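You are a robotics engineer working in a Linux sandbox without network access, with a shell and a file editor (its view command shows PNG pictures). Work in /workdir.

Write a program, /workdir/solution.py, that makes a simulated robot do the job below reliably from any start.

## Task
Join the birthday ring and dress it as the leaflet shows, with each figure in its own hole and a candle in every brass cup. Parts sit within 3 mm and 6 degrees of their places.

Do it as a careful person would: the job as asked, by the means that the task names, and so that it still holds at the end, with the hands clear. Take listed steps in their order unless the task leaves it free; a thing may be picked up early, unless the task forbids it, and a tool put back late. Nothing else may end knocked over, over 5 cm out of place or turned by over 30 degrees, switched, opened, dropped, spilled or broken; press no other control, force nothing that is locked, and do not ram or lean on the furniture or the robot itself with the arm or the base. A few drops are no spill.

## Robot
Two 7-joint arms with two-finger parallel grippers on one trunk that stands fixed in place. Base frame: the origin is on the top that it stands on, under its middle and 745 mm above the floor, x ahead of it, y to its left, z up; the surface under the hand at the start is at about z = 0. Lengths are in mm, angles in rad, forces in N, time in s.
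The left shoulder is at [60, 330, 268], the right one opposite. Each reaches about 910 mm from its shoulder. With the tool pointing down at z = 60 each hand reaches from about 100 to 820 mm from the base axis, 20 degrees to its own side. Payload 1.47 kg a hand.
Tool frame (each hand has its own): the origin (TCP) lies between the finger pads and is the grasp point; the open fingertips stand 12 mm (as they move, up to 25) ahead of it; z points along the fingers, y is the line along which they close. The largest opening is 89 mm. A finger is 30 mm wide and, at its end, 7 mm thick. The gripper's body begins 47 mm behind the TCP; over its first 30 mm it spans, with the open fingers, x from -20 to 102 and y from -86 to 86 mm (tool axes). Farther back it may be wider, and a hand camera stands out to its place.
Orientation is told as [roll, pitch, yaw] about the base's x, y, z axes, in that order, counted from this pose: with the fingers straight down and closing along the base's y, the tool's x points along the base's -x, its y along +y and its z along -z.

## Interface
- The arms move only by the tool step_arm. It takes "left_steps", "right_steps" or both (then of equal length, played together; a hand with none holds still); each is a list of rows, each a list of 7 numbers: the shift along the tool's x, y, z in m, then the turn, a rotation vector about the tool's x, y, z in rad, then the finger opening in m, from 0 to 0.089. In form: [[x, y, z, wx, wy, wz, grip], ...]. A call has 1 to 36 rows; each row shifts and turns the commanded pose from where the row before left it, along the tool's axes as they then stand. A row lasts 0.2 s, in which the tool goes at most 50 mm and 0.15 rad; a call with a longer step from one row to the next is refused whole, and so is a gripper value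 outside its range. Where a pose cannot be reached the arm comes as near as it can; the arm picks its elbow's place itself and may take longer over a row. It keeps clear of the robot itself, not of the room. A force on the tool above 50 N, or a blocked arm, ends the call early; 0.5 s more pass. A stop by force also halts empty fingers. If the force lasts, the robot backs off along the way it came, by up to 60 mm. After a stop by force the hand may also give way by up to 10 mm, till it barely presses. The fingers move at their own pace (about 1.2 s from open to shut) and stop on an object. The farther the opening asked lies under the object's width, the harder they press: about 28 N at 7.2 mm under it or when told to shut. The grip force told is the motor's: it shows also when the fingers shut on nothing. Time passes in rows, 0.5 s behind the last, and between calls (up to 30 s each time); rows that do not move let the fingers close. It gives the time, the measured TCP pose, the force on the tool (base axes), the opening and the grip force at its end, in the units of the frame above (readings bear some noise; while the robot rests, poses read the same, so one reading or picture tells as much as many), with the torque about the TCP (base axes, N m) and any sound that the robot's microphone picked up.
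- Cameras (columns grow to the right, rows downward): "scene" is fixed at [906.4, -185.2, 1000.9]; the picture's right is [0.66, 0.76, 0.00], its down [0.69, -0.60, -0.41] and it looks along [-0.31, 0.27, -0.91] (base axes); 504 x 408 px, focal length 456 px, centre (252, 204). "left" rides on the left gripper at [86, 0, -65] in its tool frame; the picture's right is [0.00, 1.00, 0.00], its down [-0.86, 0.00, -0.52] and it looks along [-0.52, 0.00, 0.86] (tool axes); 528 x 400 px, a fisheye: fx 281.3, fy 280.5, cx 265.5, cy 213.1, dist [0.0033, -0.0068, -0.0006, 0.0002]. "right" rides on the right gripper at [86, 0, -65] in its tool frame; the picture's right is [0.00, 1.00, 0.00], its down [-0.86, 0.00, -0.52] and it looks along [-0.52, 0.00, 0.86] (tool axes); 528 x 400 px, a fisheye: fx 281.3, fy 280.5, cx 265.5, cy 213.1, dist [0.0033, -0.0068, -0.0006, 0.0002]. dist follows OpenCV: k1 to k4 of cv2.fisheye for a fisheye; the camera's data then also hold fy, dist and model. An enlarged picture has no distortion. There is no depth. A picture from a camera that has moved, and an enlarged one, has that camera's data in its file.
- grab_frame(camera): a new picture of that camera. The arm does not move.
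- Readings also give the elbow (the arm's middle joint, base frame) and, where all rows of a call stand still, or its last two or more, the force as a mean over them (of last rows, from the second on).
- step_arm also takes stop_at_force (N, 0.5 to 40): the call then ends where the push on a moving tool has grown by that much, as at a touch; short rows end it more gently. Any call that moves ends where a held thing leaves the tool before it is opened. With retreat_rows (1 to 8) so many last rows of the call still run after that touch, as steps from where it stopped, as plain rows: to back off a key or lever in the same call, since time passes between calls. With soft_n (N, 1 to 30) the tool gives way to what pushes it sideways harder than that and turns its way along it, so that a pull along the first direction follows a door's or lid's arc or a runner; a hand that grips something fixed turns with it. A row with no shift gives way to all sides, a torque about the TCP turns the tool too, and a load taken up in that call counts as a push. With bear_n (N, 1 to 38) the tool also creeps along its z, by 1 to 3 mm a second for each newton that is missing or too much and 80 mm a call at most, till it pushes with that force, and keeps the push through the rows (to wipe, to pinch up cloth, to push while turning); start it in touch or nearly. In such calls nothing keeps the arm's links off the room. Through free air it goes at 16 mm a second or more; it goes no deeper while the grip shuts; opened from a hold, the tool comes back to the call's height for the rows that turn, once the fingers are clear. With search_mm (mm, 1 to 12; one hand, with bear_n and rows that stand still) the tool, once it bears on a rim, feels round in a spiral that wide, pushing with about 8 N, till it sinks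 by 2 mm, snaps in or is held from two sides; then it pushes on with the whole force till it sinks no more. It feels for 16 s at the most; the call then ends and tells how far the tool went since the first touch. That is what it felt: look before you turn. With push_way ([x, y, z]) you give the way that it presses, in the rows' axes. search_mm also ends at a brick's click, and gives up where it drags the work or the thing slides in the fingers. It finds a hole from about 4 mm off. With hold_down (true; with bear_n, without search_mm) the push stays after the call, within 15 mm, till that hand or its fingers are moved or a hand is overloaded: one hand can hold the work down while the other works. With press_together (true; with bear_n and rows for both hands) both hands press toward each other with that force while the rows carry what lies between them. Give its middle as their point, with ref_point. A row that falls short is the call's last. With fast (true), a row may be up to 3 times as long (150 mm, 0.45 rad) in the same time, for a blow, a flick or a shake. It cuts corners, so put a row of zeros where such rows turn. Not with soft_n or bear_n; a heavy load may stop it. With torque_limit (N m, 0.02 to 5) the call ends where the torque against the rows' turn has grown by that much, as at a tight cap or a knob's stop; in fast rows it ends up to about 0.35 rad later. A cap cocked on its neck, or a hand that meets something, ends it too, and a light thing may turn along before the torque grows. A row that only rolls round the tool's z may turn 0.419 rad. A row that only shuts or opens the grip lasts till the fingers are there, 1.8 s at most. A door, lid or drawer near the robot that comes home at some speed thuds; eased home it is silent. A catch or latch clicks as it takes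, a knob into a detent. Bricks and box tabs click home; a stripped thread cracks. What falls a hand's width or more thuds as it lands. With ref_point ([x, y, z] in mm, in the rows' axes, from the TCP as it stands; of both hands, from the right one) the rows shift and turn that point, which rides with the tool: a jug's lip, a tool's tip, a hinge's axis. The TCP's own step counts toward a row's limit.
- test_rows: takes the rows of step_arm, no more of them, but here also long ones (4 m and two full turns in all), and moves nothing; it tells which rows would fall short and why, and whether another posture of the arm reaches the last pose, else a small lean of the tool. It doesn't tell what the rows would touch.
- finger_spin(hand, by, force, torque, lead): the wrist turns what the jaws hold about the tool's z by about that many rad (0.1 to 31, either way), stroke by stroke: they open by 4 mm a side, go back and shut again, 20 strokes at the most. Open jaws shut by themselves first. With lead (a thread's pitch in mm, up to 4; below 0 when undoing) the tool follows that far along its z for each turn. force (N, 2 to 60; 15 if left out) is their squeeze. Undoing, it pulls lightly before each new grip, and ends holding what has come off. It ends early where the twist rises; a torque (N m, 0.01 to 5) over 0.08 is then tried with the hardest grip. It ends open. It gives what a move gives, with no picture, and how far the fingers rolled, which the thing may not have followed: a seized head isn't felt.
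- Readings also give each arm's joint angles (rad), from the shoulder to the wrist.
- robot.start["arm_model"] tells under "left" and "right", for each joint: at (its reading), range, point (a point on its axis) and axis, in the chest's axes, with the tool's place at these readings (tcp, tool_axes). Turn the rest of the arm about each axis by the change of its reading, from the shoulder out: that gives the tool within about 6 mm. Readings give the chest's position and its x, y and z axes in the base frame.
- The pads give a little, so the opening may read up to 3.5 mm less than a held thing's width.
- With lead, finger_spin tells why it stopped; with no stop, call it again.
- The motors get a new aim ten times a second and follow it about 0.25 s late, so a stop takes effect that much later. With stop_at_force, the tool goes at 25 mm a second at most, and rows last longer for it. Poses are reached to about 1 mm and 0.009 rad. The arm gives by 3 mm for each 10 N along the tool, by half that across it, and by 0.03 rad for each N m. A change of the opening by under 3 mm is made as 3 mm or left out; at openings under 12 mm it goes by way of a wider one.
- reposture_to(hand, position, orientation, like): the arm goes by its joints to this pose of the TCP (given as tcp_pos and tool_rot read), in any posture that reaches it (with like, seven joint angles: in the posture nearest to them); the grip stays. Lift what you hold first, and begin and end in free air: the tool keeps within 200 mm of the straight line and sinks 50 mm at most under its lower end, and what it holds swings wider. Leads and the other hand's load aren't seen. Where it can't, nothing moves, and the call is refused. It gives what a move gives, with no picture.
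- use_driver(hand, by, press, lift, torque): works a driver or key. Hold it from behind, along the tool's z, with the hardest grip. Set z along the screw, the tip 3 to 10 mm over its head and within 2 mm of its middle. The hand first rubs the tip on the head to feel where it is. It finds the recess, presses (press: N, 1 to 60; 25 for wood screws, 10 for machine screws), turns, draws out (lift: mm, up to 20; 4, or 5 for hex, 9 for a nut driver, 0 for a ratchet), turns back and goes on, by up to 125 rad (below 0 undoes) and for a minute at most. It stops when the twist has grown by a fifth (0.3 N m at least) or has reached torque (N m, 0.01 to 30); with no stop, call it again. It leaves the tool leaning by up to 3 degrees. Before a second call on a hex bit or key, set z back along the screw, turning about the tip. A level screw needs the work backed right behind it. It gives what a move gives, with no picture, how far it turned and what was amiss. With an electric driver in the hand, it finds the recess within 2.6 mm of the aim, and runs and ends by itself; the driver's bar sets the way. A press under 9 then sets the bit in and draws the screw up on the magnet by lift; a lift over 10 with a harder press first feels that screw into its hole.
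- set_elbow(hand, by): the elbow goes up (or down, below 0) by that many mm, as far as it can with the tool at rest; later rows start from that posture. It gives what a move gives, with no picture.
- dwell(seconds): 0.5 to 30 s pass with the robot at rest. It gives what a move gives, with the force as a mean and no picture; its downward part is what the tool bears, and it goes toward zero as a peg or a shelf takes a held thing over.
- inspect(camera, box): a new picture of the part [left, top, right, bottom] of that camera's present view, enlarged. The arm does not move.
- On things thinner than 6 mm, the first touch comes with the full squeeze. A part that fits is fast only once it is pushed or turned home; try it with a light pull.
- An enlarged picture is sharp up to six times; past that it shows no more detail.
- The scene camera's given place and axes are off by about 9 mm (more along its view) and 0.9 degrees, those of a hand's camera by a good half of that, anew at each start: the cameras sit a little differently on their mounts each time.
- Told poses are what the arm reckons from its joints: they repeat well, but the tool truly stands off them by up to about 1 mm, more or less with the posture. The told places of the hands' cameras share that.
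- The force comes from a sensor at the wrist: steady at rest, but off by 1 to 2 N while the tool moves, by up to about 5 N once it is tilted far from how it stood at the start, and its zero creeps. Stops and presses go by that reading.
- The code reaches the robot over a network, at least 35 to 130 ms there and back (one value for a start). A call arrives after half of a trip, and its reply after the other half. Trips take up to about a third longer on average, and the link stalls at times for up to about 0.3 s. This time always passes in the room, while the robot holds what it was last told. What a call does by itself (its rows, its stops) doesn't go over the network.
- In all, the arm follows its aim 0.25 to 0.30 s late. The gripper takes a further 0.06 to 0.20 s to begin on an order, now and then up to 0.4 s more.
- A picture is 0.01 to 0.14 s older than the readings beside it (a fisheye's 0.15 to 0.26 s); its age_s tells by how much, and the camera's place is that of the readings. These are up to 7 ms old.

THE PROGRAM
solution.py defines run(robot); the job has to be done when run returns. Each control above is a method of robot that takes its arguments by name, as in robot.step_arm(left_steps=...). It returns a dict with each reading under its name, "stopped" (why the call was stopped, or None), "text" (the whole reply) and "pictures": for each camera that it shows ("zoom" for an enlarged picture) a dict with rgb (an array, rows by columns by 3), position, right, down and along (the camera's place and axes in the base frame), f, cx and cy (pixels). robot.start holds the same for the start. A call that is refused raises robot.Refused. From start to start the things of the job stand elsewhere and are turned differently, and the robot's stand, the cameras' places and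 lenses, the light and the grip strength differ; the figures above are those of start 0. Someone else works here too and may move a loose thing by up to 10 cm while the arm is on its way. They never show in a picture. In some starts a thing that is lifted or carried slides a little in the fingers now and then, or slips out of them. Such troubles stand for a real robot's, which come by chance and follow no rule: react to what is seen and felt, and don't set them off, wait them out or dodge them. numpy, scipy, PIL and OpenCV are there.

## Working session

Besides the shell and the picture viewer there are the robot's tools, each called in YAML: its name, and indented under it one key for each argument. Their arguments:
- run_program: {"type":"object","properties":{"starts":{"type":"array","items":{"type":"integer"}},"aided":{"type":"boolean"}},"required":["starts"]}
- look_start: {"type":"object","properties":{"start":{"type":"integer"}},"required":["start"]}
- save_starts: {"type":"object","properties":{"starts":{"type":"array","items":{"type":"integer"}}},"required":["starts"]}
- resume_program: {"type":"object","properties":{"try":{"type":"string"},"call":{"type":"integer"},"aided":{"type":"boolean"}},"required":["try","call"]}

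Start 0 reads:
time: 0.0
left_tcp_pos: [414.6, 206.1, 290.1]
left_tool_rot: [0.0, -0.002, 0.0]
left_force: [0.0, 0.0, 0.0]
left_ft_torque: [0.0, 0.0, 0.0]
left_finger_gap: 88.7
left_gripper_force: 0.0
left_joint angles: [1.457, -0.618, -0.876, 2.187, -0.469, 1.401, -2.374]
left_elbow: [83.9, 476.1, 526.0]
right_tcp_pos: [454.3, -88.3, 279.9]
right_tool_rot: [0.001, 0.0, 0.001]
right_force: [0.0, 0.0, 0.0]
right_ft_torque: [0.0, 0.0, 0.0]
right_finger_gap: 88.7
right_gripper_force: 0.1
right_joint angles: [0.454, -0.052, 0.094, 1.95, 0.005, 1.243, -2.597]
right_elbow: [91.2, -309.1, 563.1]
chest position: [-0.0, -0.0, 268.1]
chest axes: [[1.0, 0.0, 0.0], [0.0, 1.0, 0.0], [0.0, 0.0, 1.0]]
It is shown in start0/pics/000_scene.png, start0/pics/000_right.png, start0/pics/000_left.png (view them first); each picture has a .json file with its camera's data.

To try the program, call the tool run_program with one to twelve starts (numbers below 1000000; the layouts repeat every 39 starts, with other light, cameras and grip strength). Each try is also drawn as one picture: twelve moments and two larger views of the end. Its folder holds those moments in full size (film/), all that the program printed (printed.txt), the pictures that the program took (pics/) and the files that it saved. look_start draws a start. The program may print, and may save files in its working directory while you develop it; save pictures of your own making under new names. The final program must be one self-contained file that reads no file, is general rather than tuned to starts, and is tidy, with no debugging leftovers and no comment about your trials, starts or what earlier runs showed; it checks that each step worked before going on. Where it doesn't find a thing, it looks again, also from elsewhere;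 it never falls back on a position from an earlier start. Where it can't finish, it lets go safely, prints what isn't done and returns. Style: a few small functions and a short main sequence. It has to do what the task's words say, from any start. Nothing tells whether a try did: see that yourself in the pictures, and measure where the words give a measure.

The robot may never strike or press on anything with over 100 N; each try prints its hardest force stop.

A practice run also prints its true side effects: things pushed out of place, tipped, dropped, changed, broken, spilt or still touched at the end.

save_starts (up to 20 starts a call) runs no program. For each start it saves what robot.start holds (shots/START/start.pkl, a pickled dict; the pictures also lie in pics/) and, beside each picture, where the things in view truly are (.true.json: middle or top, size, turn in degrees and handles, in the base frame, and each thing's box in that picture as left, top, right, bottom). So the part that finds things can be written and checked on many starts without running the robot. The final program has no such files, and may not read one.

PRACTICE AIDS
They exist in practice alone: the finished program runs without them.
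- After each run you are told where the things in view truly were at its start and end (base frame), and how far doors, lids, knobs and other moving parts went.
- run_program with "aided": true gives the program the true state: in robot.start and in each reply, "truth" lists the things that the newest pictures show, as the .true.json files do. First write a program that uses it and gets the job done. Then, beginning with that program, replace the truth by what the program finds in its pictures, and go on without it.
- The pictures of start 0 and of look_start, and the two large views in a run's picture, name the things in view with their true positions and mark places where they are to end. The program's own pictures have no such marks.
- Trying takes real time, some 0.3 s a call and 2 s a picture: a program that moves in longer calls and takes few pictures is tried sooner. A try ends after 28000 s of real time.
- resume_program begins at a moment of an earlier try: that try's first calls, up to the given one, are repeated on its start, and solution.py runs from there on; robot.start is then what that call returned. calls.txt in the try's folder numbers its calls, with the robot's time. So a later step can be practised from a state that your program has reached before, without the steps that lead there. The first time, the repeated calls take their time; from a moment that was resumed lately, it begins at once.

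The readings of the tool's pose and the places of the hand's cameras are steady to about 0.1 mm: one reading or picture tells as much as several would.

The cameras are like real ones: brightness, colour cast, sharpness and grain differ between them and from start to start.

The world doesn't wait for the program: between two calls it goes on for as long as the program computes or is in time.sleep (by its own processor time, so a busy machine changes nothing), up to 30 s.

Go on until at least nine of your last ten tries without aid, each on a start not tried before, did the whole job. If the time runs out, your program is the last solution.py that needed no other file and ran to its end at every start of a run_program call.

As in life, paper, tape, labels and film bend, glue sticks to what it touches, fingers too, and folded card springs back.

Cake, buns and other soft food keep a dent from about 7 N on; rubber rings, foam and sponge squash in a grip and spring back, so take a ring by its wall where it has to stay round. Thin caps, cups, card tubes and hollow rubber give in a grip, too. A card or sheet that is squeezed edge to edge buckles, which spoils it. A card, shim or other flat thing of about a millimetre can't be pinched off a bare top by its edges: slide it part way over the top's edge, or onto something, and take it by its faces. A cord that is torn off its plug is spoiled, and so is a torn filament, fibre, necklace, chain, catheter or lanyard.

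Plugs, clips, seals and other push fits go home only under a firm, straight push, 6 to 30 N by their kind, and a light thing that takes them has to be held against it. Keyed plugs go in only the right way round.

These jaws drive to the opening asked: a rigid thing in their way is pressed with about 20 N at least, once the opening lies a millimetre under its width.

```bash
cd /workdir; ls -laR . | head -50; cat start0/pics/*.json; nproc; python3 -c "import cv2,scipy,numpy,sys;print(cv2.__version__,scipy.__version__,numpy.__version__,sys.version)"
```

```text
.:
total 16
drwxr-xr-x  4 agent agent 4096 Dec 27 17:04 .
drwxr-xr-x 22 root  root  4096 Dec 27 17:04 ..
drwxr-xr-x  2 agent agent 4096 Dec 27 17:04 pics
drwxr-xr-x  3 agent agent 4096 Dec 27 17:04 start0

./pics:
total 8
drwxr-xr-x 2 agent agent 4096 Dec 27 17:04 .
drwxr-xr-x 4 agent agent 4096 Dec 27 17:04 ..

./start0:
total 12
drwxr-xr-x 3 agent agent 4096 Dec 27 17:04 .
drwxr-xr-x 4 agent agent 4096 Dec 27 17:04 ..
drwxr-xr-x 2 agent agent 4096 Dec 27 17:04 pics

./start0/pics:
total 1016
drwxr-xr-x 2 agent agent   4096 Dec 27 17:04 .
drwxr-xr-x 3 agent agent   4096 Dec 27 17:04 ..
-rw-r--r-- 1 agent agent    267 Jan  1  1970 000_left.json
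-rw-r--r-- 1 agent agent 339975 Jan  1  1970 000_left.png
-rw-r--r-- 1 agent agent    267 Jan  1  1970 000_right.json
-rw-r--r-- 1 agent agent 311655 Jan  1  1970 000_right.png
-rw-r--r-- 1 agent agent    196 Jan  1  1970 000_scene.json
-rw-r--r-- 1 agent agent 359144 Jan  1  1970 000_scene.png
{"position": [328.2, 207.0, 355.3], "right": [-0.0, 1.0, 0.0005], "down": [0.8558, -0.0002, 0.5173], "along": [0.5173, 0.0005, -0.8558], "f": 281.3, "cx": 265.5, "cy": 213.1, "fy": 280.5, "dist": [0.0033, -0.0068, -0.0006, 0.0002], "model": "fisheye", "age_s": 0.242}{"position": [368.0, -89.3, 344.4], "right": [-0.0009, 1.0, -0.0], "down": [0.8559, 0.0008, 0.5171], "along": [0.5171, 0.0004, -0.8559], "f": 281.3, "cx": 265.5, "cy": 213.1, "fy": 280.5, "dist": [0.0033, -0.0068, -0.0006, 0.0002], "model": "fisheye", "age_s": 0.162}{"position": [906.4, -185.2, 1000.9], "right": [0.6556, 0.7551, 0.0], "down": [0.6891, -0.5983, -0.4089], "along": [-0.3088, 0.2681, -0.9126], "f": 456.0, "cx": 252.0, "cy": 204.0, "age_s": 0.029}2
4.12.0 1.16.1 2.3.5 3.13.15 (main, Aug  5 2026, 12:25:43) [GCC 15.3.0]
```

View /workdir/start0/pics/000_scene.png

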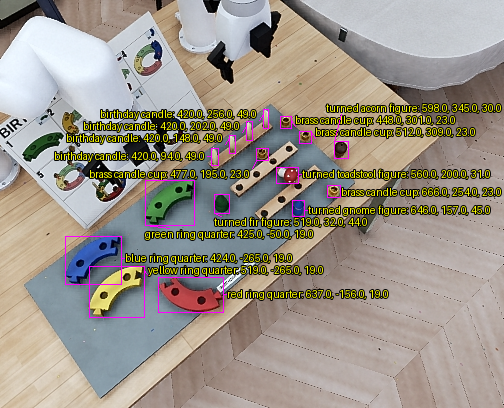

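View /workdir/start0/pics/000_right.png

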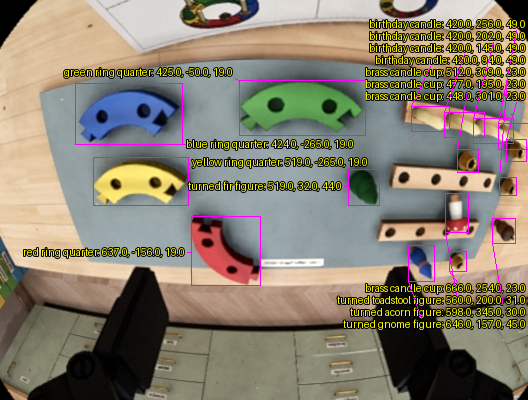

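View /workdir/start0/pics/000_left.png

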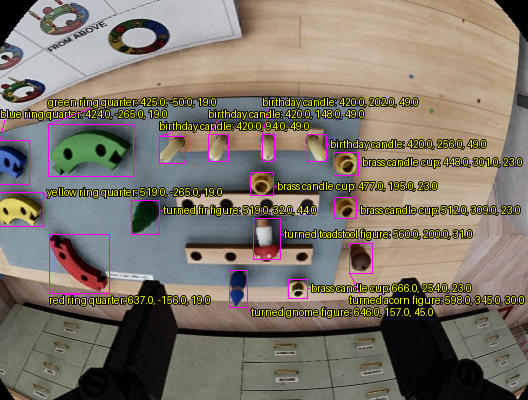

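save_starts:
  starts: [0,1,2,3,4,5,6,7,8,9,10,11,12,13,14,15,16,17,18,19]

```text
shots/0: start.pkl, pics/000_scene.true.json, pics/000_right.true.json, pics/000_left.true.json
shots/1: start.pkl, pics/000_scene.true.json, pics/000_right.true.json, pics/000_left.true.json
shots/2: start.pkl, pics/000_scene.true.json, pics/000_right.true.json, pics/000_left.true.json
shots/3: start.pkl, pics/000_scene.true.json, pics/000_right.true.json, pics/000_left.true.json
shots/4: start.pkl, pics/000_scene.true.json, pics/000_right.true.json, pics/000_left.true.json
shots/5: start.pkl, pics/000_scene.true.json, pics/000_right.true.json, pics/000_left.true.json
shots/6: start.pkl, pics/000_scene.true.json, pics/000_right.true.json, pics/000_left.true.json
shots/7: start.pkl, pics/000_scene.true.json, pics/000_right.true.json, pics/000_left.true.json
shots/8: start.pkl, pics/000_scene.true.json, pics/000_right.true.json, pics/000_left.true.json
shots/9: start.pkl, pics/000_scene.true.json, pics/000_right.true.json, pics/000_left.true.json
shots/10: start.pkl, pics/000_scene.true.json, pics/000_right.true.json, pics/000_left.true.json
shots/11: start.pkl, pics/000_scene.true.json, pics/000_right.true.json, pics/000_left.true.json
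shots/12: start.pkl, pics/000_scene.true.json, pics/000_right.true.json, pics/000_left.true.json
shots/13: start.pkl, pics/000_scene.true.json, pics/000_right.true.json, pics/000_left.true.json
shots/14: start.pkl, pics/000_scene.true.json, pics/000_right.true.json, pics/000_left.true.json
shots/15: start.pkl, pics/000_scene.true.json, pics/000_right.true.json, pics/000_left.true.json
shots/16: start.pkl, pics/000_scene.true.json, pics/000_right.true.json, pics/000_left.true.json
shots/17: start.pkl, pics/000_scene.true.json, pics/000_right.true.json, pics/000_left.true.json
shots/18: start.pkl, pics/000_scene.true.json, pics/000_right.true.json, pics/000_left.true.json
shots/19: start.pkl, pics/000_scene.true.json, pics/000_right.true.json, pics/000_left.true.json
```

look_start:
  start: 1

```text
time: 0.0
left_tcp_pos: [403.3, 225.7, 273.1]
left_tool_rot: [0.0, 0.0, -0.002]
left_force: [0.0, 0.0, 0.0]
left_ft_torque: [0.0, 0.0, 0.0]
left_finger_gap: 88.8
left_gripper_force: 0.1
left_joint angles: [1.187, -0.565, -0.726, 2.286, -0.375, 1.318, -2.501]
left_elbow: [46.0, 458.0, 537.1]
right_tcp_pos: [379.3, -96.2, 321.0]
right_tool_rot: [0.002, 0.0, 0.001]
right_force: [0.0, 0.0, 0.0]
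right_ft_torque: [0.0, 0.0, 0.0]
right_finger_gap: 88.8
right_gripper_force: 0.1
right_joint angles: [0.801, -0.288, -0.145, 2.066, -0.042, 1.358, -2.473]
right_elbow: [42.0, -359.0, 564.1]
chest position: [-0.1, 0.1, 267.8]
chest axes: [[1.0, 0.0, 0.0], [0.0, 1.0, 0.0], [0.0, 0.0, 1.0]]
pictures: runs/002_start1/pics/000_scene.png, runs/002_start1/pics/000_right.png, runs/002_start1/pics/000_left.png
```

```bash
cd /workdir; ls -R shots/0 runs; cat shots/0/pics/000_scene.true.json; python3 -c "
import pickle
d=pickle.load(open('shots/0/start.pkl','rb'))
for k,v in d.items():
    if k!='pictures': print(k, v)
for k,v in d['pictures'].items(): print(k,{a:(b if a!='rgb' else b.shape) for a,b in v.items()})
"
```

```text
runs:
002_start1

runs/002_start1:
pics

runs/002_start1/pics:
000_left.json
000_left.png
000_right.json
000_right.png
000_scene.json
000_scene.png

shots/0:
pics
start.pkl

shots/0/pics:
000_left.json
000_left.png
000_left.true.json
000_right.json
000_right.png
000_right.true.json
000_scene.json
000_scene.png
000_scene.true.json
{"time_s": 0.0, "things": [{"name": "yellow ring quarter", "centre": [519.0, -265.0, 19.0], "size": [142.0, 59.0, 20.0], "yaw": 90.0, "tilt": 0, "foot_top_z": [9.0, 29.0], "box": [89, 266, 144, 317]}, {"name": "red ring quarter", "centre": [637.0, -156.0, 19.0], "size": [142.0, 59.0, 20.0], "yaw": -149.0, "tilt": 0, "foot_top_z": [9.0, 29.0], "box": [158, 277, 223, 312]}, {"name": "blue ring quarter", "centre": [424.0, -265.0, 19.0], "size": [142.0, 59.0, 20.0], "yaw": 90.0, "tilt": 0, "foot_top_z": [9.0, 29.0], "box": [65, 236, 121, 284]}, {"name": "brass candle cup", "centre": [666.0, 254.0, 23.0], "size": [29.0, 29.0, 28.0], "yaw": 33.0, "tilt": 0, "foot_top_z": [9.0, 38.0], "box": [327, 185, 340, 197]}, {"name": "brass candle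 cup", "centre": [448.0, 301.0, 23.0], "size": [29.0, 29.0, 28.0], "yaw": 177.0, "tilt": 0, "foot_top_z": [9.0, 38.0], "box": [280, 116, 291, 128]}, {"name": "brass candle cup", "centre": [477.0, 195.0, 23.0], "size": [29.0, 29.0, 28.0], "yaw": 135.0, "tilt": 0, "foot_top_z": [9.0, 38.0], "box": [256, 148, 268, 160]}, {"name": "brass candle cup", "centre": [512.0, 309.0, 23.0], "size": [29.0, 29.0, 28.0], "yaw": -33.0, "tilt": 0, "foot_top_z": [9.0, 38.0], "box": [299, 131, 311, 143]}, {"name": "birthday candle", "centre": [420.0, 94.0, 49.0], "size": [12.0, 12.0, 79.0], "yaw": 90.0, "tilt": 0, "foot_top_z": [9.0, 88.0], "box": [211, 148, 218, 165]}, {"name": "birthday candle", "centre": [420.0, 148.0, 49.0], "size": [12.0, 12.0, 79.0], "yaw": 90.0, "tilt": 0, "foot_top_z": [9.0, 88.0], "box": [229, 135, 235, 153]}, {"name": "birthday candle", "centre": [420.0, 202.0, 49.0], "size": [12.0, 12.0, 79.0], "yaw": 90.0, "tilt": 0, "foot_top_z": [9.0, 88.0], "box": [246, 121, 252, 140]}, {"name": "birthday candle", "centre": [420.0, 256.0, 49.0], "size": [12.0, 12.0, 79.0], "yaw": 90.0, "tilt": 0, "foot_top_z": [9.0, 88.0], "box": [263, 109, 268, 128]}, {"name": "turned toadstool figure", "centre": [560.0, 200.0, 31.0], "size": [37.0, 37.0, 58.0], "yaw": -143.0, "tilt": 58, "foot_top_z": [-4.0, 65.0], "box": [276, 167, 298, 183]}, {"name": "turned fir figure", "centre": [519.0, 32.0, 44.0], "size": [33.0, 33.0, 70.0], "yaw": 47.0, "tilt": 0, "foot_top_z": [9.0, 79.0], "box": [214, 194, 229, 213]}, {"name": "turned acorn figure", "centre": [598.0, 345.0, 30.0], "size": [30.0, 30.0, 59.0], "yaw": -127.0, "tilt": 0, "foot_top_z": [0.0, 59.0], "box": [334, 141, 348, 158]}, {"name": "turned gnome figure", "centre": [646.0, 157.0, 45.0], "size": [25.0, 25.0, 72.0], "yaw": -55.0, "tilt":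 0, "foot_top_z": [9.0, 81.0], "box": [292, 200, 304, 216]}, {"name": "green ring quarter", "centre": [425.0, -50.0, 19.0], "size": [142.0, 59.0, 20.0], "yaw": 90.0, "tilt": 0, "foot_top_z": [9.0, 29.0], "box": [145, 180, 194, 225]}]}stopped None
text time: 0.0
left_tcp_pos: [414.6, 206.1, 290.1]
left_tool_rot: [0.0, -0.002, 0.0]
left_force: [0.0, 0.0, 0.0]
left_ft_torque: [0.0, 0.0, 0.0]
left_finger_gap: 88.7
left_gripper_force: 0.0
left_joint angles: [1.457, -0.618, -0.876, 2.187, -0.469, 1.401, -2.374]
left_elbow: [83.9, 476.1, 526.0]
right_tcp_pos: [454.3, -88.3, 279.9]
right_tool_rot: [0.001, 0.0, 0.001]
right_force: [0.0, 0.0, 0.0]
right_ft_torque: [0.0, 0.0, 0.0]
right_finger_gap: 88.7
right_gripper_force: 0.1
right_joint angles: [0.454, -0.052, 0.094, 1.95, 0.005, 1.243, -2.597]
right_elbow: [91.2, -309.1, 563.1]
chest position: [-0.0, -0.0, 268.1]
chest axes: [[1.0, 0.0, 0.0], [0.0, 1.0, 0.0], [0.0, 0.0, 1.0]]
time 0.0
left_tcp_pos [414.6, 206.1, 290.1]
left_tool_rot [0.0, -0.002, 0.0]
left_force [0.0, 0.0, 0.0]
left_ft_torque [0.0, 0.0, 0.0]
left_finger_gap 88.7
left_gripper_force 0.0
left_joint angles [1.457, -0.618, -0.876, 2.187, -0.469, 1.401, -2.374]
left_elbow [83.9, 476.1, 526.0]
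right_tcp_pos [454.3, -88.3, 279.9]
right_tool_rot [0.001, 0.0, 0.001]
right_force [0.0, 0.0, 0.0]
right_ft_torque [0.0, 0.0, 0.0]
right_finger_gap 88.7
right_gripper_force 0.1
right_joint angles [0.454, -0.052, 0.094, 1.95, 0.005, 1.243, -2.597]
right_elbow [91.2, -309.1, 563.1]
chest position [-0.0, -0.0, 268.1]
chest axes [[1.0, 0.0, 0.0], [0.0, 1.0, 0.0], [0.0, 0.0, 1.0]]
arm_model {'left': {'at': [1.457, -0.61802, -0.87633, 2.18602, -0.46967, 1.40185, -2.37382], 'range': [[-3.05433, 3.05433], [-2.02458, 2.05949], [-3.05433, 3.05433], [-0.05236, 3.15905], [-3.05433, 3.05433], [-1.65806, 3.10669], [-3.05433, 3.05433]], 'point': [[60.0, 330.0, 0.0], [60.0, 330.0, 0.0], [40.7, 498.7, 238.8], [83.9, 476.0, 258.3], [359.7, 258.8, 269.0], [359.7, 258.8, 269.0], [414.5, 206.1, 172.1]], 'axis': [[0.0, 0.0, -1.0], [0.9935, 0.1135, 0.0], [0.0657, -0.5756, -0.8151], [0.5647, 0.6949, -0.4452], [-0.7098, 0.6842, 0.1677], [0.6942, 0.7198, 0.001], [-0.001, -0.0004, 1.0]], 'slides': [False, False, False, False, False, False, False], 'tcp': [414.6, 206.2, 22.3], 'tool_axes': [[-1.0, -0.0006, -0.001], [-0.0006, 1.0, 0.0004], [0.001, 0.0004, -1.0]]}, 'right': {'at': [0.45291, -0.05271, 0.0946, 1.95006, 0.00471, 1.24355, -2.59705], 'range': [[-3.05433, 3.05433], [-2.02458, 2.05949], [-3.05433, 3.05433], [-0.05236, 3.15905], [-3.05433, 3.05433], [-1.65806, 3.10669], [-3.05433, 3.05433]], 'point': [[60.0, -330.0, 0.0], [60.0, -330.0, 0.0], [46.1, -336.8, 292.6], [90.9, -309.5, 295.4], [389.2, -127.9, 258.9], [389.2, -127.9, 258.9], [454.2, -88.4, 161.9]], 'axis': [[0.0, 0.0, 1.0], [-0.4376, 0.8992, 0.0], [-0.0474, -0.0231, 0.9986], [-0.5204, 0.8539, -0.005], [0.8096, 0.4915, -0.3209], [-0.5191, 0.8547, -0.0004], [0.0007, -0.0001, -1.0]], 'slides': [False, False, False, False, False, False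, False], 'tcp': [454.3, -88.4, 12.1], 'tool_axes': [[-1.0, -0.0012, -0.0007], [-0.0012, 1.0, -0.0001], [0.0007, -0.0001, -1.0]]}}
scene {'position': array([ 906.4, -185.2, 1000.9]), 'right': array([0.6556, 0.7551, 0.    ]), 'down': array([ 0.6891, -0.5983, -0.4089]), 'along': array([-0.3088,  0.2681, -0.9126]), 'f': 456.0, 'cx': 252.0, 'cy': 204.0, 'age_s': 0.029, 'rgb': (408, 504, 3)}
right {'position': array([368. , -89.3, 344.4]), 'right': array([-9.e-04,  1.e+00, -0.e+00]), 'down': array([8.559e-01, 8.000e-04, 5.171e-01]), 'along': array([ 5.171e-01,  4.000e-04, -8.559e-01]), 'f': 281.3, 'cx': 265.5, 'cy': 213.1, 'fy': 280.5, 'dist': array([ 0.0033, -0.0068, -0.0006,  0.0002]), 'model': 'fisheye', 'age_s': 0.162, 'rgb': (400, 528, 3)}
left {'position': array([328.2, 207. , 355.3]), 'right': array([-0.e+00,  1.e+00,  5.e-04]), 'down': array([ 8.558e-01, -2.000e-04,  5.173e-01]), 'along': array([ 5.173e-01,  5.000e-04, -8.558e-01]), 'f': 281.3, 'cx': 265.5, 'cy': 213.1, 'fy': 280.5, 'dist': array([ 0.0033, -0.0068, -0.0006,  0.0002]), 'model': 'fisheye', 'age_s': 0.242, 'rgb': (400, 528, 3)}
```

View /workdir/runs/002_start1/pics/000_scene.png

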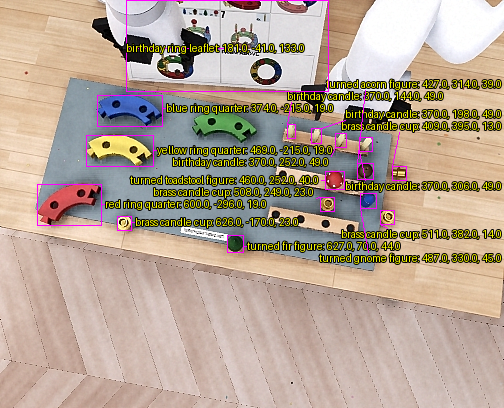

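save_starts:
  starts: [20,21,22,23,24,25,26,27,28,29,30,31,32,33,34,35,36,37,38,39]

```text
shots/20: start.pkl, pics/000_scene.true.json, pics/000_right.true.json, pics/000_left.true.json
shots/21: start.pkl, pics/000_scene.true.json, pics/000_right.true.json, pics/000_left.true.json
shots/22: start.pkl, pics/000_scene.true.json, pics/000_right.true.json, pics/000_left.true.json
shots/23: start.pkl, pics/000_scene.true.json, pics/000_right.true.json, pics/000_left.true.json
shots/24: start.pkl, pics/000_scene.true.json, pics/000_right.true.json, pics/000_left.true.json
shots/25: start.pkl, pics/000_scene.true.json, pics/000_right.true.json, pics/000_left.true.json
shots/26: start.pkl, pics/000_scene.true.json, pics/000_right.true.json, pics/000_left.true.json
shots/27: start.pkl, pics/000_scene.true.json, pics/000_right.true.json, pics/000_left.true.json
shots/28: start.pkl, pics/000_scene.true.json, pics/000_right.true.json, pics/000_left.true.json
shots/29: start.pkl, pics/000_scene.true.json, pics/000_right.true.json, pics/000_left.true.json
shots/30: start.pkl, pics/000_scene.true.json, pics/000_right.true.json, pics/000_left.true.json
shots/31: start.pkl, pics/000_scene.true.json, pics/000_right.true.json, pics/000_left.true.json
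shots/32: start.pkl, pics/000_scene.true.json, pics/000_right.true.json, pics/000_left.true.json
shots/33: start.pkl, pics/000_scene.true.json, pics/000_right.true.json, pics/000_left.true.json
shots/34: start.pkl, pics/000_scene.true.json, pics/000_right.true.json, pics/000_left.true.json
shots/35: start.pkl, pics/000_scene.true.json, pics/000_right.true.json, pics/000_left.true.json
shots/36: start.pkl, pics/000_scene.true.json, pics/000_right.true.json, pics/000_left.true.json
shots/37: start.pkl, pics/000_scene.true.json, pics/000_right.true.json, pics/000_left.true.json
shots/38: start.pkl, pics/000_scene.true.json, pics/000_right.true.json, pics/000_left.true.json
shots/39: start.pkl, pics/000_scene.true.json, pics/000_right.true.json, pics/000_left.true.json
```

```bash
cd /workdir; mkdir -p tmp; cat > tools_sheet.py <<'E'
import sys,cv2,numpy as np
def sheet(files,out,cols,scale=1):
    ims=[cv2.imread(f) for f in files]
    h=max(i.shape[0] for i in ims);w=max(i.shape[1] for i in ims)
    rows=(len(ims)+cols-1)//cols
    S=np.zeros((rows*h,cols*w,3),np.uint8)
    for k,i in enumerate(ims):
        S[k//cols*h:k//cols*h+i.shape[0],k%cols*w:k%cols*w+i.shape[1]]=i
    if scale!=1:S=cv2.resize(S,None,fx=scale,fy=scale,interpolation=cv2.INTER_AREA if scale<1 else cv2.INTER_CUBIC)
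    cv2.imwrite(out,S)
if __name__=='__main__':
    sheet(sys.argv[4:],sys.argv[1],int(sys.argv[2]),float(sys.argv[3]))
E
python3 tools_sheet.py tmp/a.png 4 1 $(for i in 0 1 2 3 4 5 6 7 8 9 10 11; do echo shots/$i/pics/000_scene.png; done)
python3 - <<'E'
import json
for s in range(8):
    T={}
    for c in ['scene','left','right']:
        for t in json.load(open(f'shots/{s}/pics/000_{c}.true.json'))['things']:
            T[(t['name'],tuple(t['centre']))]=t
    print('---',s)
    for k in sorted(T):
        t=T[k];print(t['name'],t['centre'],t['size'],t['yaw'],t['tilt'],t['foot_top_z'],{a:b for a,b in t.items() if a not in('name','centre','size','yaw','tilt','foot_top_z','box')})
E
```

```text
--- 0
birthday candle [420.0, 94.0, 49.0] [12.0, 12.0, 79.0] 90.0 0 [9.0, 88.0] {}
birthday candle [420.0, 148.0, 49.0] [12.0, 12.0, 79.0] 90.0 0 [9.0, 88.0] {}
birthday candle [420.0, 202.0, 49.0] [12.0, 12.0, 79.0] 90.0 0 [9.0, 88.0] {}
birthday candle [420.0, 256.0, 49.0] [12.0, 12.0, 79.0] 90.0 0 [9.0, 88.0] {}
blue ring quarter [424.0, -265.0, 19.0] [142.0, 59.0, 20.0] 90.0 0 [9.0, 29.0] {}
brass candle cup [448.0, 301.0, 23.0] [29.0, 29.0, 28.0] 177.0 0 [9.0, 38.0] {}
brass candle cup [477.0, 195.0, 23.0] [29.0, 29.0, 28.0] 135.0 0 [9.0, 38.0] {}
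brass candle cup [512.0, 309.0, 23.0] [29.0, 29.0, 28.0] -33.0 0 [9.0, 38.0] {}
brass candle cup [666.0, 254.0, 23.0] [29.0, 29.0, 28.0] 33.0 0 [9.0, 38.0] {}
green ring quarter [425.0, -50.0, 19.0] [142.0, 59.0, 20.0] 90.0 0 [9.0, 29.0] {}
red ring quarter [637.0, -156.0, 19.0] [142.0, 59.0, 20.0] -149.0 0 [9.0, 29.0] {}
turned acorn figure [598.0, 345.0, 30.0] [30.0, 30.0, 59.0] -127.0 0 [0.0, 59.0] {}
turned fir figure [519.0, 32.0, 44.0] [33.0, 33.0, 70.0] 47.0 0 [9.0, 79.0] {}
turned gnome figure [646.0, 157.0, 45.0] [25.0, 25.0, 72.0] -55.0 0 [9.0, 81.0] {}
turned toadstool figure [560.0, 200.0, 31.0] [37.0, 37.0, 58.0] -143.0 58 [-4.0, 65.0] {}
yellow ring quarter [519.0, -265.0, 19.0] [142.0, 59.0, 20.0] 90.0 0 [9.0, 29.0] {}
--- 1
birthday candle [370.0, 144.0, 49.0] [12.0, 12.0, 79.0] 90.0 0 [9.0, 88.0] {}
birthday candle [370.0, 198.0, 49.0] [12.0, 12.0, 79.0] 90.0 0 [9.0, 88.0] {}
birthday candle [370.0, 252.0, 49.0] [12.0, 12.0, 79.0] 90.0 0 [9.0, 88.0] {}
birthday candle [370.0, 306.0, 49.0] [12.0, 12.0, 79.0] 90.0 0 [9.0, 88.0] {}
birthday ring leaflet [181.0, -41.0, 133.0] [420.0, 193.0, 265.0] 97.0 0 [0.0, 265.0] {}
blue ring quarter [374.0, -215.0, 19.0] [142.0, 59.0, 20.0] 90.0 0 [9.0, 29.0] {}
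brass candle cup [409.0, 395.0, 13.0] [29.0, 29.0, 28.0] 38.0 63 [-11.0, 37.0] {}
brass candle cup [508.0, 249.0, 23.0] [29.0, 29.0, 28.0] 101.0 0 [9.0, 38.0] {}
brass candle cup [511.0, 382.0, 14.0] [29.0, 29.0, 28.0] 93.0 0 [0.0, 29.0] {}
brass candle cup [626.0, -170.0, 23.0] [29.0, 29.0, 28.0] 0.0 0 [9.0, 38.0] {}
red ring quarter [600.0, -296.0, 19.0] [142.0, 59.0, 20.0] 125.0 0 [9.0, 29.0] {}
turned acorn figure [427.0, 314.0, 39.0] [30.0, 30.0, 59.0] 157.0 0 [9.0, 68.0] {}
turned fir figure [627.0, 70.0, 44.0] [33.0, 33.0, 70.0] -101.0 0 [9.0, 79.0] {}
turned gnome figure [487.0, 330.0, 45.0] [25.0, 25.0, 72.0] 100.0 0 [9.0, 81.0] {}
turned toadstool figure [460.0, 252.0, 40.0] [37.0, 37.0, 58.0] 90.0 0 [11.0, 69.0] {}
yellow ring quarter [469.0, -215.0, 19.0] [142.0, 59.0, 20.0] 90.0 0 [9.0, 29.0] {}
--- 2
birthday candle [420.0, 144.0, 49.0] [12.0, 12.0, 79.0] 90.0 0 [9.0, 88.0] {}
birthday candle [420.0, 198.0, 49.0] [12.0, 12.0, 79.0] 90.0 0 [9.0, 88.0] {}
birthday candle [420.0, 252.0, 49.0] [12.0, 12.0, 79.0] 90.0 0 [9.0, 88.0] {}
birthday candle [420.0, 306.0, 49.0] [12.0, 12.0, 79.0] 90.0 0 [9.0, 88.0] {}
birthday ring leaflet [229.0, -2.0, 133.0] [420.0, 193.0, 265.0] 91.0 0 [0.0, 265.0] {}
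blue ring quarter [424.0, -215.0, 19.0] [142.0, 59.0, 20.0] 90.0 0 [9.0, 29.0] {}
brass candle cup [459.0, 207.0, 23.0] [29.0, 29.0, 28.0] -124.0 0 [9.0, 38.0] {}
brass candle cup [486.0, -111.0, 23.0] [29.0, 29.0, 28.0] 83.0 0 [9.0, 38.0] {}
brass candle cup [503.0, 382.0, 14.0] [29.0, 29.0, 28.0] 0.0 0 [0.0, 29.0] {}
brass candle cup [643.0, 366.0, 23.0] [29.0, 29.0, 28.0] 91.0 0 [9.0, 38.0] {}
red ring quarter [693.0, -235.0, 17.0] [142.0, 59.0, 20.0] 83.0 12 [-1.0, 34.0] {}
turned acorn figure [467.0, 333.0, 39.0] [30.0, 30.0, 59.0] -174.0 0 [9.0, 68.0] {}
turned fir figure [361.0, 239.0, 35.0] [33.0, 33.0, 70.0] -96.0 0 [0.0, 70.0] {}
turned gnome figure [589.0, 360.0, 45.0] [25.0, 25.0, 72.0] 20.0 0 [9.0, 81.0] {}
turned toadstool figure [627.0, 261.0, 38.0] [37.0, 37.0, 58.0] -72.0 0 [9.0, 67.0] {}
yellow ring quarter [519.0, -215.0, 19.0] [142.0, 59.0, 20.0] 90.0 0 [9.0, 29.0] {}
--- 3
birthday candle [420.0, 144.0, 49.0] [12.0, 12.0, 79.0] 90.0 0 [9.0, 88.0] {}
birthday candle [420.0, 198.0, 49.0] [12.0, 12.0, 79.0] 90.0 0 [9.0, 88.0] {}
birthday candle [420.0, 252.0, 49.0] [12.0, 12.0, 79.0] 90.0 0 [9.0, 88.0] {}
birthday candle [420.0, 306.0, 49.0] [12.0, 12.0, 79.0] 90.0 0 [9.0, 88.0] {}
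blue ring quarter [424.0, -215.0, 19.0] [142.0, 59.0, 20.0] 90.0 0 [9.0, 29.0] {}
brass candle cup [517.0, 383.0, 14.0] [29.0, 29.0, 28.0] -86.0 0 [0.0, 29.0] {}
brass candle cup [571.0, 215.0, 24.0] [29.0, 29.0, 28.0] 4.0 3 [8.0, 39.0] {}
brass candle cup [584.0, 352.0, 23.0] [29.0, 29.0, 28.0] -31.0 0 [9.0, 38.0] {}
brass candle cup [688.0, 205.0, 14.0] [29.0, 29.0, 28.0] -90.0 0 [0.0, 29.0] {}
green ring quarter [425.0, 0.0, 19.0] [142.0, 59.0, 20.0] 90.0 0 [9.0, 29.0] {}
red ring quarter [661.0, -81.0, 19.0] [142.0, 59.0, 20.0] -51.0 0 [9.0, 29.0] {}
turned acorn figure [480.0, 313.0, 39.0] [30.0, 30.0, 59.0] 73.0 0 [9.0, 68.0] {}
turned fir figure [544.0, 128.0, 44.0] [33.0, 33.0, 70.0] -175.0 0 [9.0, 79.0] {}
turned gnome figure [453.0, 232.0, 45.0] [25.0, 25.0, 72.0] 102.0 0 [9.0, 81.0] {}
turned toadstool figure [636.0, 325.0, 38.0] [37.0, 37.0, 58.0] 87.0 0 [9.0, 67.0] {}
yellow ring quarter [579.0, -245.0, 19.0] [142.0, 59.0, 20.0] -68.0 0 [9.0, 29.0] {}
--- 4
birthday candle [470.0, -6.0, 49.0] [12.0, 12.0, 79.0] 90.0 0 [9.0, 88.0] {}
birthday candle [470.0, 48.0, 49.0] [12.0, 12.0, 79.0] 90.0 0 [9.0, 88.0] {}
birthday candle [470.0, 102.0, 49.0] [12.0, 12.0, 79.0] 90.0 0 [9.0, 88.0] {}
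birthday candle [470.0, 156.0, 49.0] [12.0, 12.0, 79.0] 90.0 0 [9.0, 88.0] {}
birthday ring leaflet [287.0, -168.0, 133.0] [420.0, 193.0, 265.0] 87.0 0 [0.0, 265.0] {}
blue ring quarter [474.0, -365.0, 19.0] [142.0, 59.0, 20.0] 90.0 0 [9.0, 29.0] {}
brass candle cup [560.0, 243.0, 14.0] [29.0, 29.0, 28.0] -40.0 0 [0.0, 29.0] {}
brass candle cup [625.0, 116.0, 24.0] [29.0, 29.0, 28.0] 1.0 8 [8.0, 40.0] {}
brass candle cup [676.0, -60.0, 23.0] [29.0, 29.0, 28.0] 7.0 0 [9.0, 38.0] {}
brass candle cup [702.0, 57.0, 23.0] [29.0, 29.0, 28.0] -105.0 0 [9.0, 38.0] {}
red ring quarter [734.0, -362.0, 18.0] [142.0, 59.0, 20.0] -92.0 18 [-1.0, 38.0] {}
turned acorn figure [497.0, 209.0, 39.0] [30.0, 30.0, 59.0] -178.0 0 [9.0, 68.0] {}
turned fir figure [489.0, -256.0, 44.0] [33.0, 33.0, 70.0] 156.0 0 [9.0, 79.0] {}
turned gnome figure [733.0, 167.0, 17.0] [25.0, 25.0, 72.0] -123.0 112 [-12.0, 46.0] {}
turned toadstool figure [560.0, 102.0, 40.0] [37.0, 37.0, 58.0] 90.0 0 [11.0, 69.0] {}
yellow ring quarter [618.0, -384.0, 19.0] [142.0, 59.0, 20.0] 105.0 0 [9.0, 29.0] {}
--- 5
birthday candle [470.0, 144.0, 49.0] [12.0, 12.0, 79.0] 90.0 0 [9.0, 88.0] {}
birthday candle [470.0, 198.0, 49.0] [12.0, 12.0, 79.0] 90.0 0 [9.0, 88.0] {}
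birthday candle [470.0, 252.0, 49.0] [12.0, 12.0, 79.0] 90.0 0 [9.0, 88.0] {}
birthday candle [470.0, 306.0, 49.0] [12.0, 12.0, 79.0] 90.0 0 [9.0, 88.0] {}
birthday ring leaflet [285.0, 0.0, 133.0] [420.0, 193.0, 265.0] 90.0 0 [0.0, 265.0] {}
blue ring quarter [432.0, -185.0, 19.0] [142.0, 59.0, 20.0] -97.0 0 [9.0, 29.0] {}
brass candle cup [514.0, 224.0, 23.0] [29.0, 29.0, 28.0] -67.0 0 [9.0, 38.0] {}
brass candle cup [596.0, 340.0, 23.0] [29.0, 29.0, 28.0] 52.0 0 [9.0, 38.0] {}
brass candle cup [650.0, 198.0, 25.0] [29.0, 29.0, 28.0] 90.0 0 [11.0, 40.0] {}
brass candle cup [728.0, 11.0, 23.0] [29.0, 29.0, 28.0] 172.0 0 [9.0, 38.0] {}
red ring quarter [694.0, -189.0, 19.0] [142.0, 59.0, 20.0] -37.0 0 [9.0, 29.0] {}
turned acorn figure [515.0, 386.0, 30.0] [30.0, 30.0, 59.0] -147.0 0 [0.0, 59.0] {}
turned fir figure [711.0, -84.0, 44.0] [33.0, 33.0, 70.0] 87.0 0 [9.0, 79.0] {}
turned gnome figure [591.0, 222.0, 45.0] [25.0, 25.0, 72.0] -166.0 0 [9.0, 81.0] {}
turned toadstool figure [627.0, 401.0, 29.0] [37.0, 37.0, 58.0] 171.0 0 [0.0, 58.0] {}
yellow ring quarter [567.0, -303.0, 19.0] [142.0, 59.0, 20.0] 88.0 0 [9.0, 29.0] {}
--- 6
birthday candle [420.0, 94.0, 49.0] [12.0, 12.0, 79.0] 90.0 0 [9.0, 88.0] {}
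birthday candle [420.0, 148.0, 49.0] [12.0, 12.0, 79.0] 90.0 0 [9.0, 88.0] {}
birthday candle [420.0, 202.0, 49.0] [12.0, 12.0, 79.0] 90.0 0 [9.0, 88.0] {}
birthday candle [420.0, 256.0, 49.0] [12.0, 12.0, 79.0] 90.0 0 [9.0, 88.0] {}
blue ring quarter [654.0, -298.0, 19.0] [142.0, 59.0, 20.0] -83.0 0 [9.0, 29.0] {}
brass candle cup [447.0, 295.0, 23.0] [29.0, 29.0, 28.0] 158.0 0 [9.0, 38.0] {}
brass candle cup [498.0, 34.0, 23.0] [29.0, 29.0, 28.0] 53.0 0 [9.0, 38.0] {}
brass candle cup [601.0, 339.0, 14.0] [29.0, 29.0, 28.0] -151.0 0 [0.0, 29.0] {}
brass candle cup [625.0, 270.0, 24.0] [29.0, 29.0, 28.0] 36.0 7 [7.0, 41.0] {}
green ring quarter [425.0, -50.0, 19.0] [142.0, 59.0, 20.0] 90.0 0 [9.0, 29.0] {}
red ring quarter [654.0, -165.0, 19.0] [142.0, 59.0, 20.0] 10.0 0 [9.0, 29.0] {}
turned acorn figure [543.0, 354.0, 30.0] [30.0, 30.0, 59.0] -63.0 0 [0.0, 59.0] {}
turned fir figure [674.0, 217.0, 44.0] [33.0, 33.0, 70.0] 105.0 0 [9.0, 79.0] {}
turned gnome figure [480.0, 159.0, 45.0] [25.0, 25.0, 72.0] 68.0 0 [9.0, 81.0] {}
turned toadstool figure [539.0, 200.0, 38.0] [37.0, 37.0, 58.0] 157.0 0 [9.0, 67.0] {}
yellow ring quarter [561.0, -293.0, 19.0] [142.0, 59.0, 20.0] -83.0 0 [9.0, 29.0] {}
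--- 7
birthday candle [470.0, 144.0, 49.0] [12.0, 12.0, 79.0] 90.0 0 [9.0, 88.0] {}
birthday candle [470.0, 198.0, 49.0] [12.0, 12.0, 79.0] 90.0 0 [9.0, 88.0] {}
birthday candle [470.0, 252.0, 49.0] [12.0, 12.0, 79.0] 90.0 0 [9.0, 88.0] {}
birthday candle [470.0, 306.0, 49.0] [12.0, 12.0, 79.0] 90.0 0 [9.0, 88.0] {}
birthday ring leaflet [285.0, 0.0, 133.0] [420.0, 193.0, 265.0] 90.0 0 [0.0, 265.0] {}
blue ring quarter [436.0, -242.0, 19.0] [142.0, 59.0, 20.0] -99.0 0 [9.0, 29.0] {}
brass candle cup [570.0, 332.0, 24.0] [29.0, 29.0, 28.0] 168.0 7 [8.0, 40.0] {}
brass candle cup [681.0, 303.0, 23.0] [29.0, 29.0, 28.0] 100.0 0 [9.0, 38.0] {}
brass candle cup [699.0, 247.0, 23.0] [29.0, 29.0, 28.0] 71.0 0 [9.0, 38.0] {}
brass candle cup [744.0, 133.0, 13.0] [29.0, 29.0, 28.0] 81.0 63 [-10.0, 36.0] {}
red ring quarter [721.0, -24.0, 19.0] [142.0, 59.0, 20.0] -125.0 0 [9.0, 29.0] {}
turned acorn figure [633.0, 378.0, 30.0] [30.0, 30.0, 59.0] 58.0 0 [0.0, 59.0] {}
turned fir figure [624.0, 91.0, 23.0] [33.0, 33.0, 70.0] 46.0 100 [-5.0, 51.0] {}
turned gnome figure [566.0, 403.0, 36.0] [25.0, 25.0, 72.0] -76.0 0 [0.0, 72.0] {}
turned toadstool figure [486.0, 364.0, 38.0] [37.0, 37.0, 58.0] -27.0 0 [9.0, 67.0] {}
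yellow ring quarter [579.0, -303.0, 19.0] [142.0, 59.0, 20.0] 97.0 0 [9.0, 29.0] {}
```

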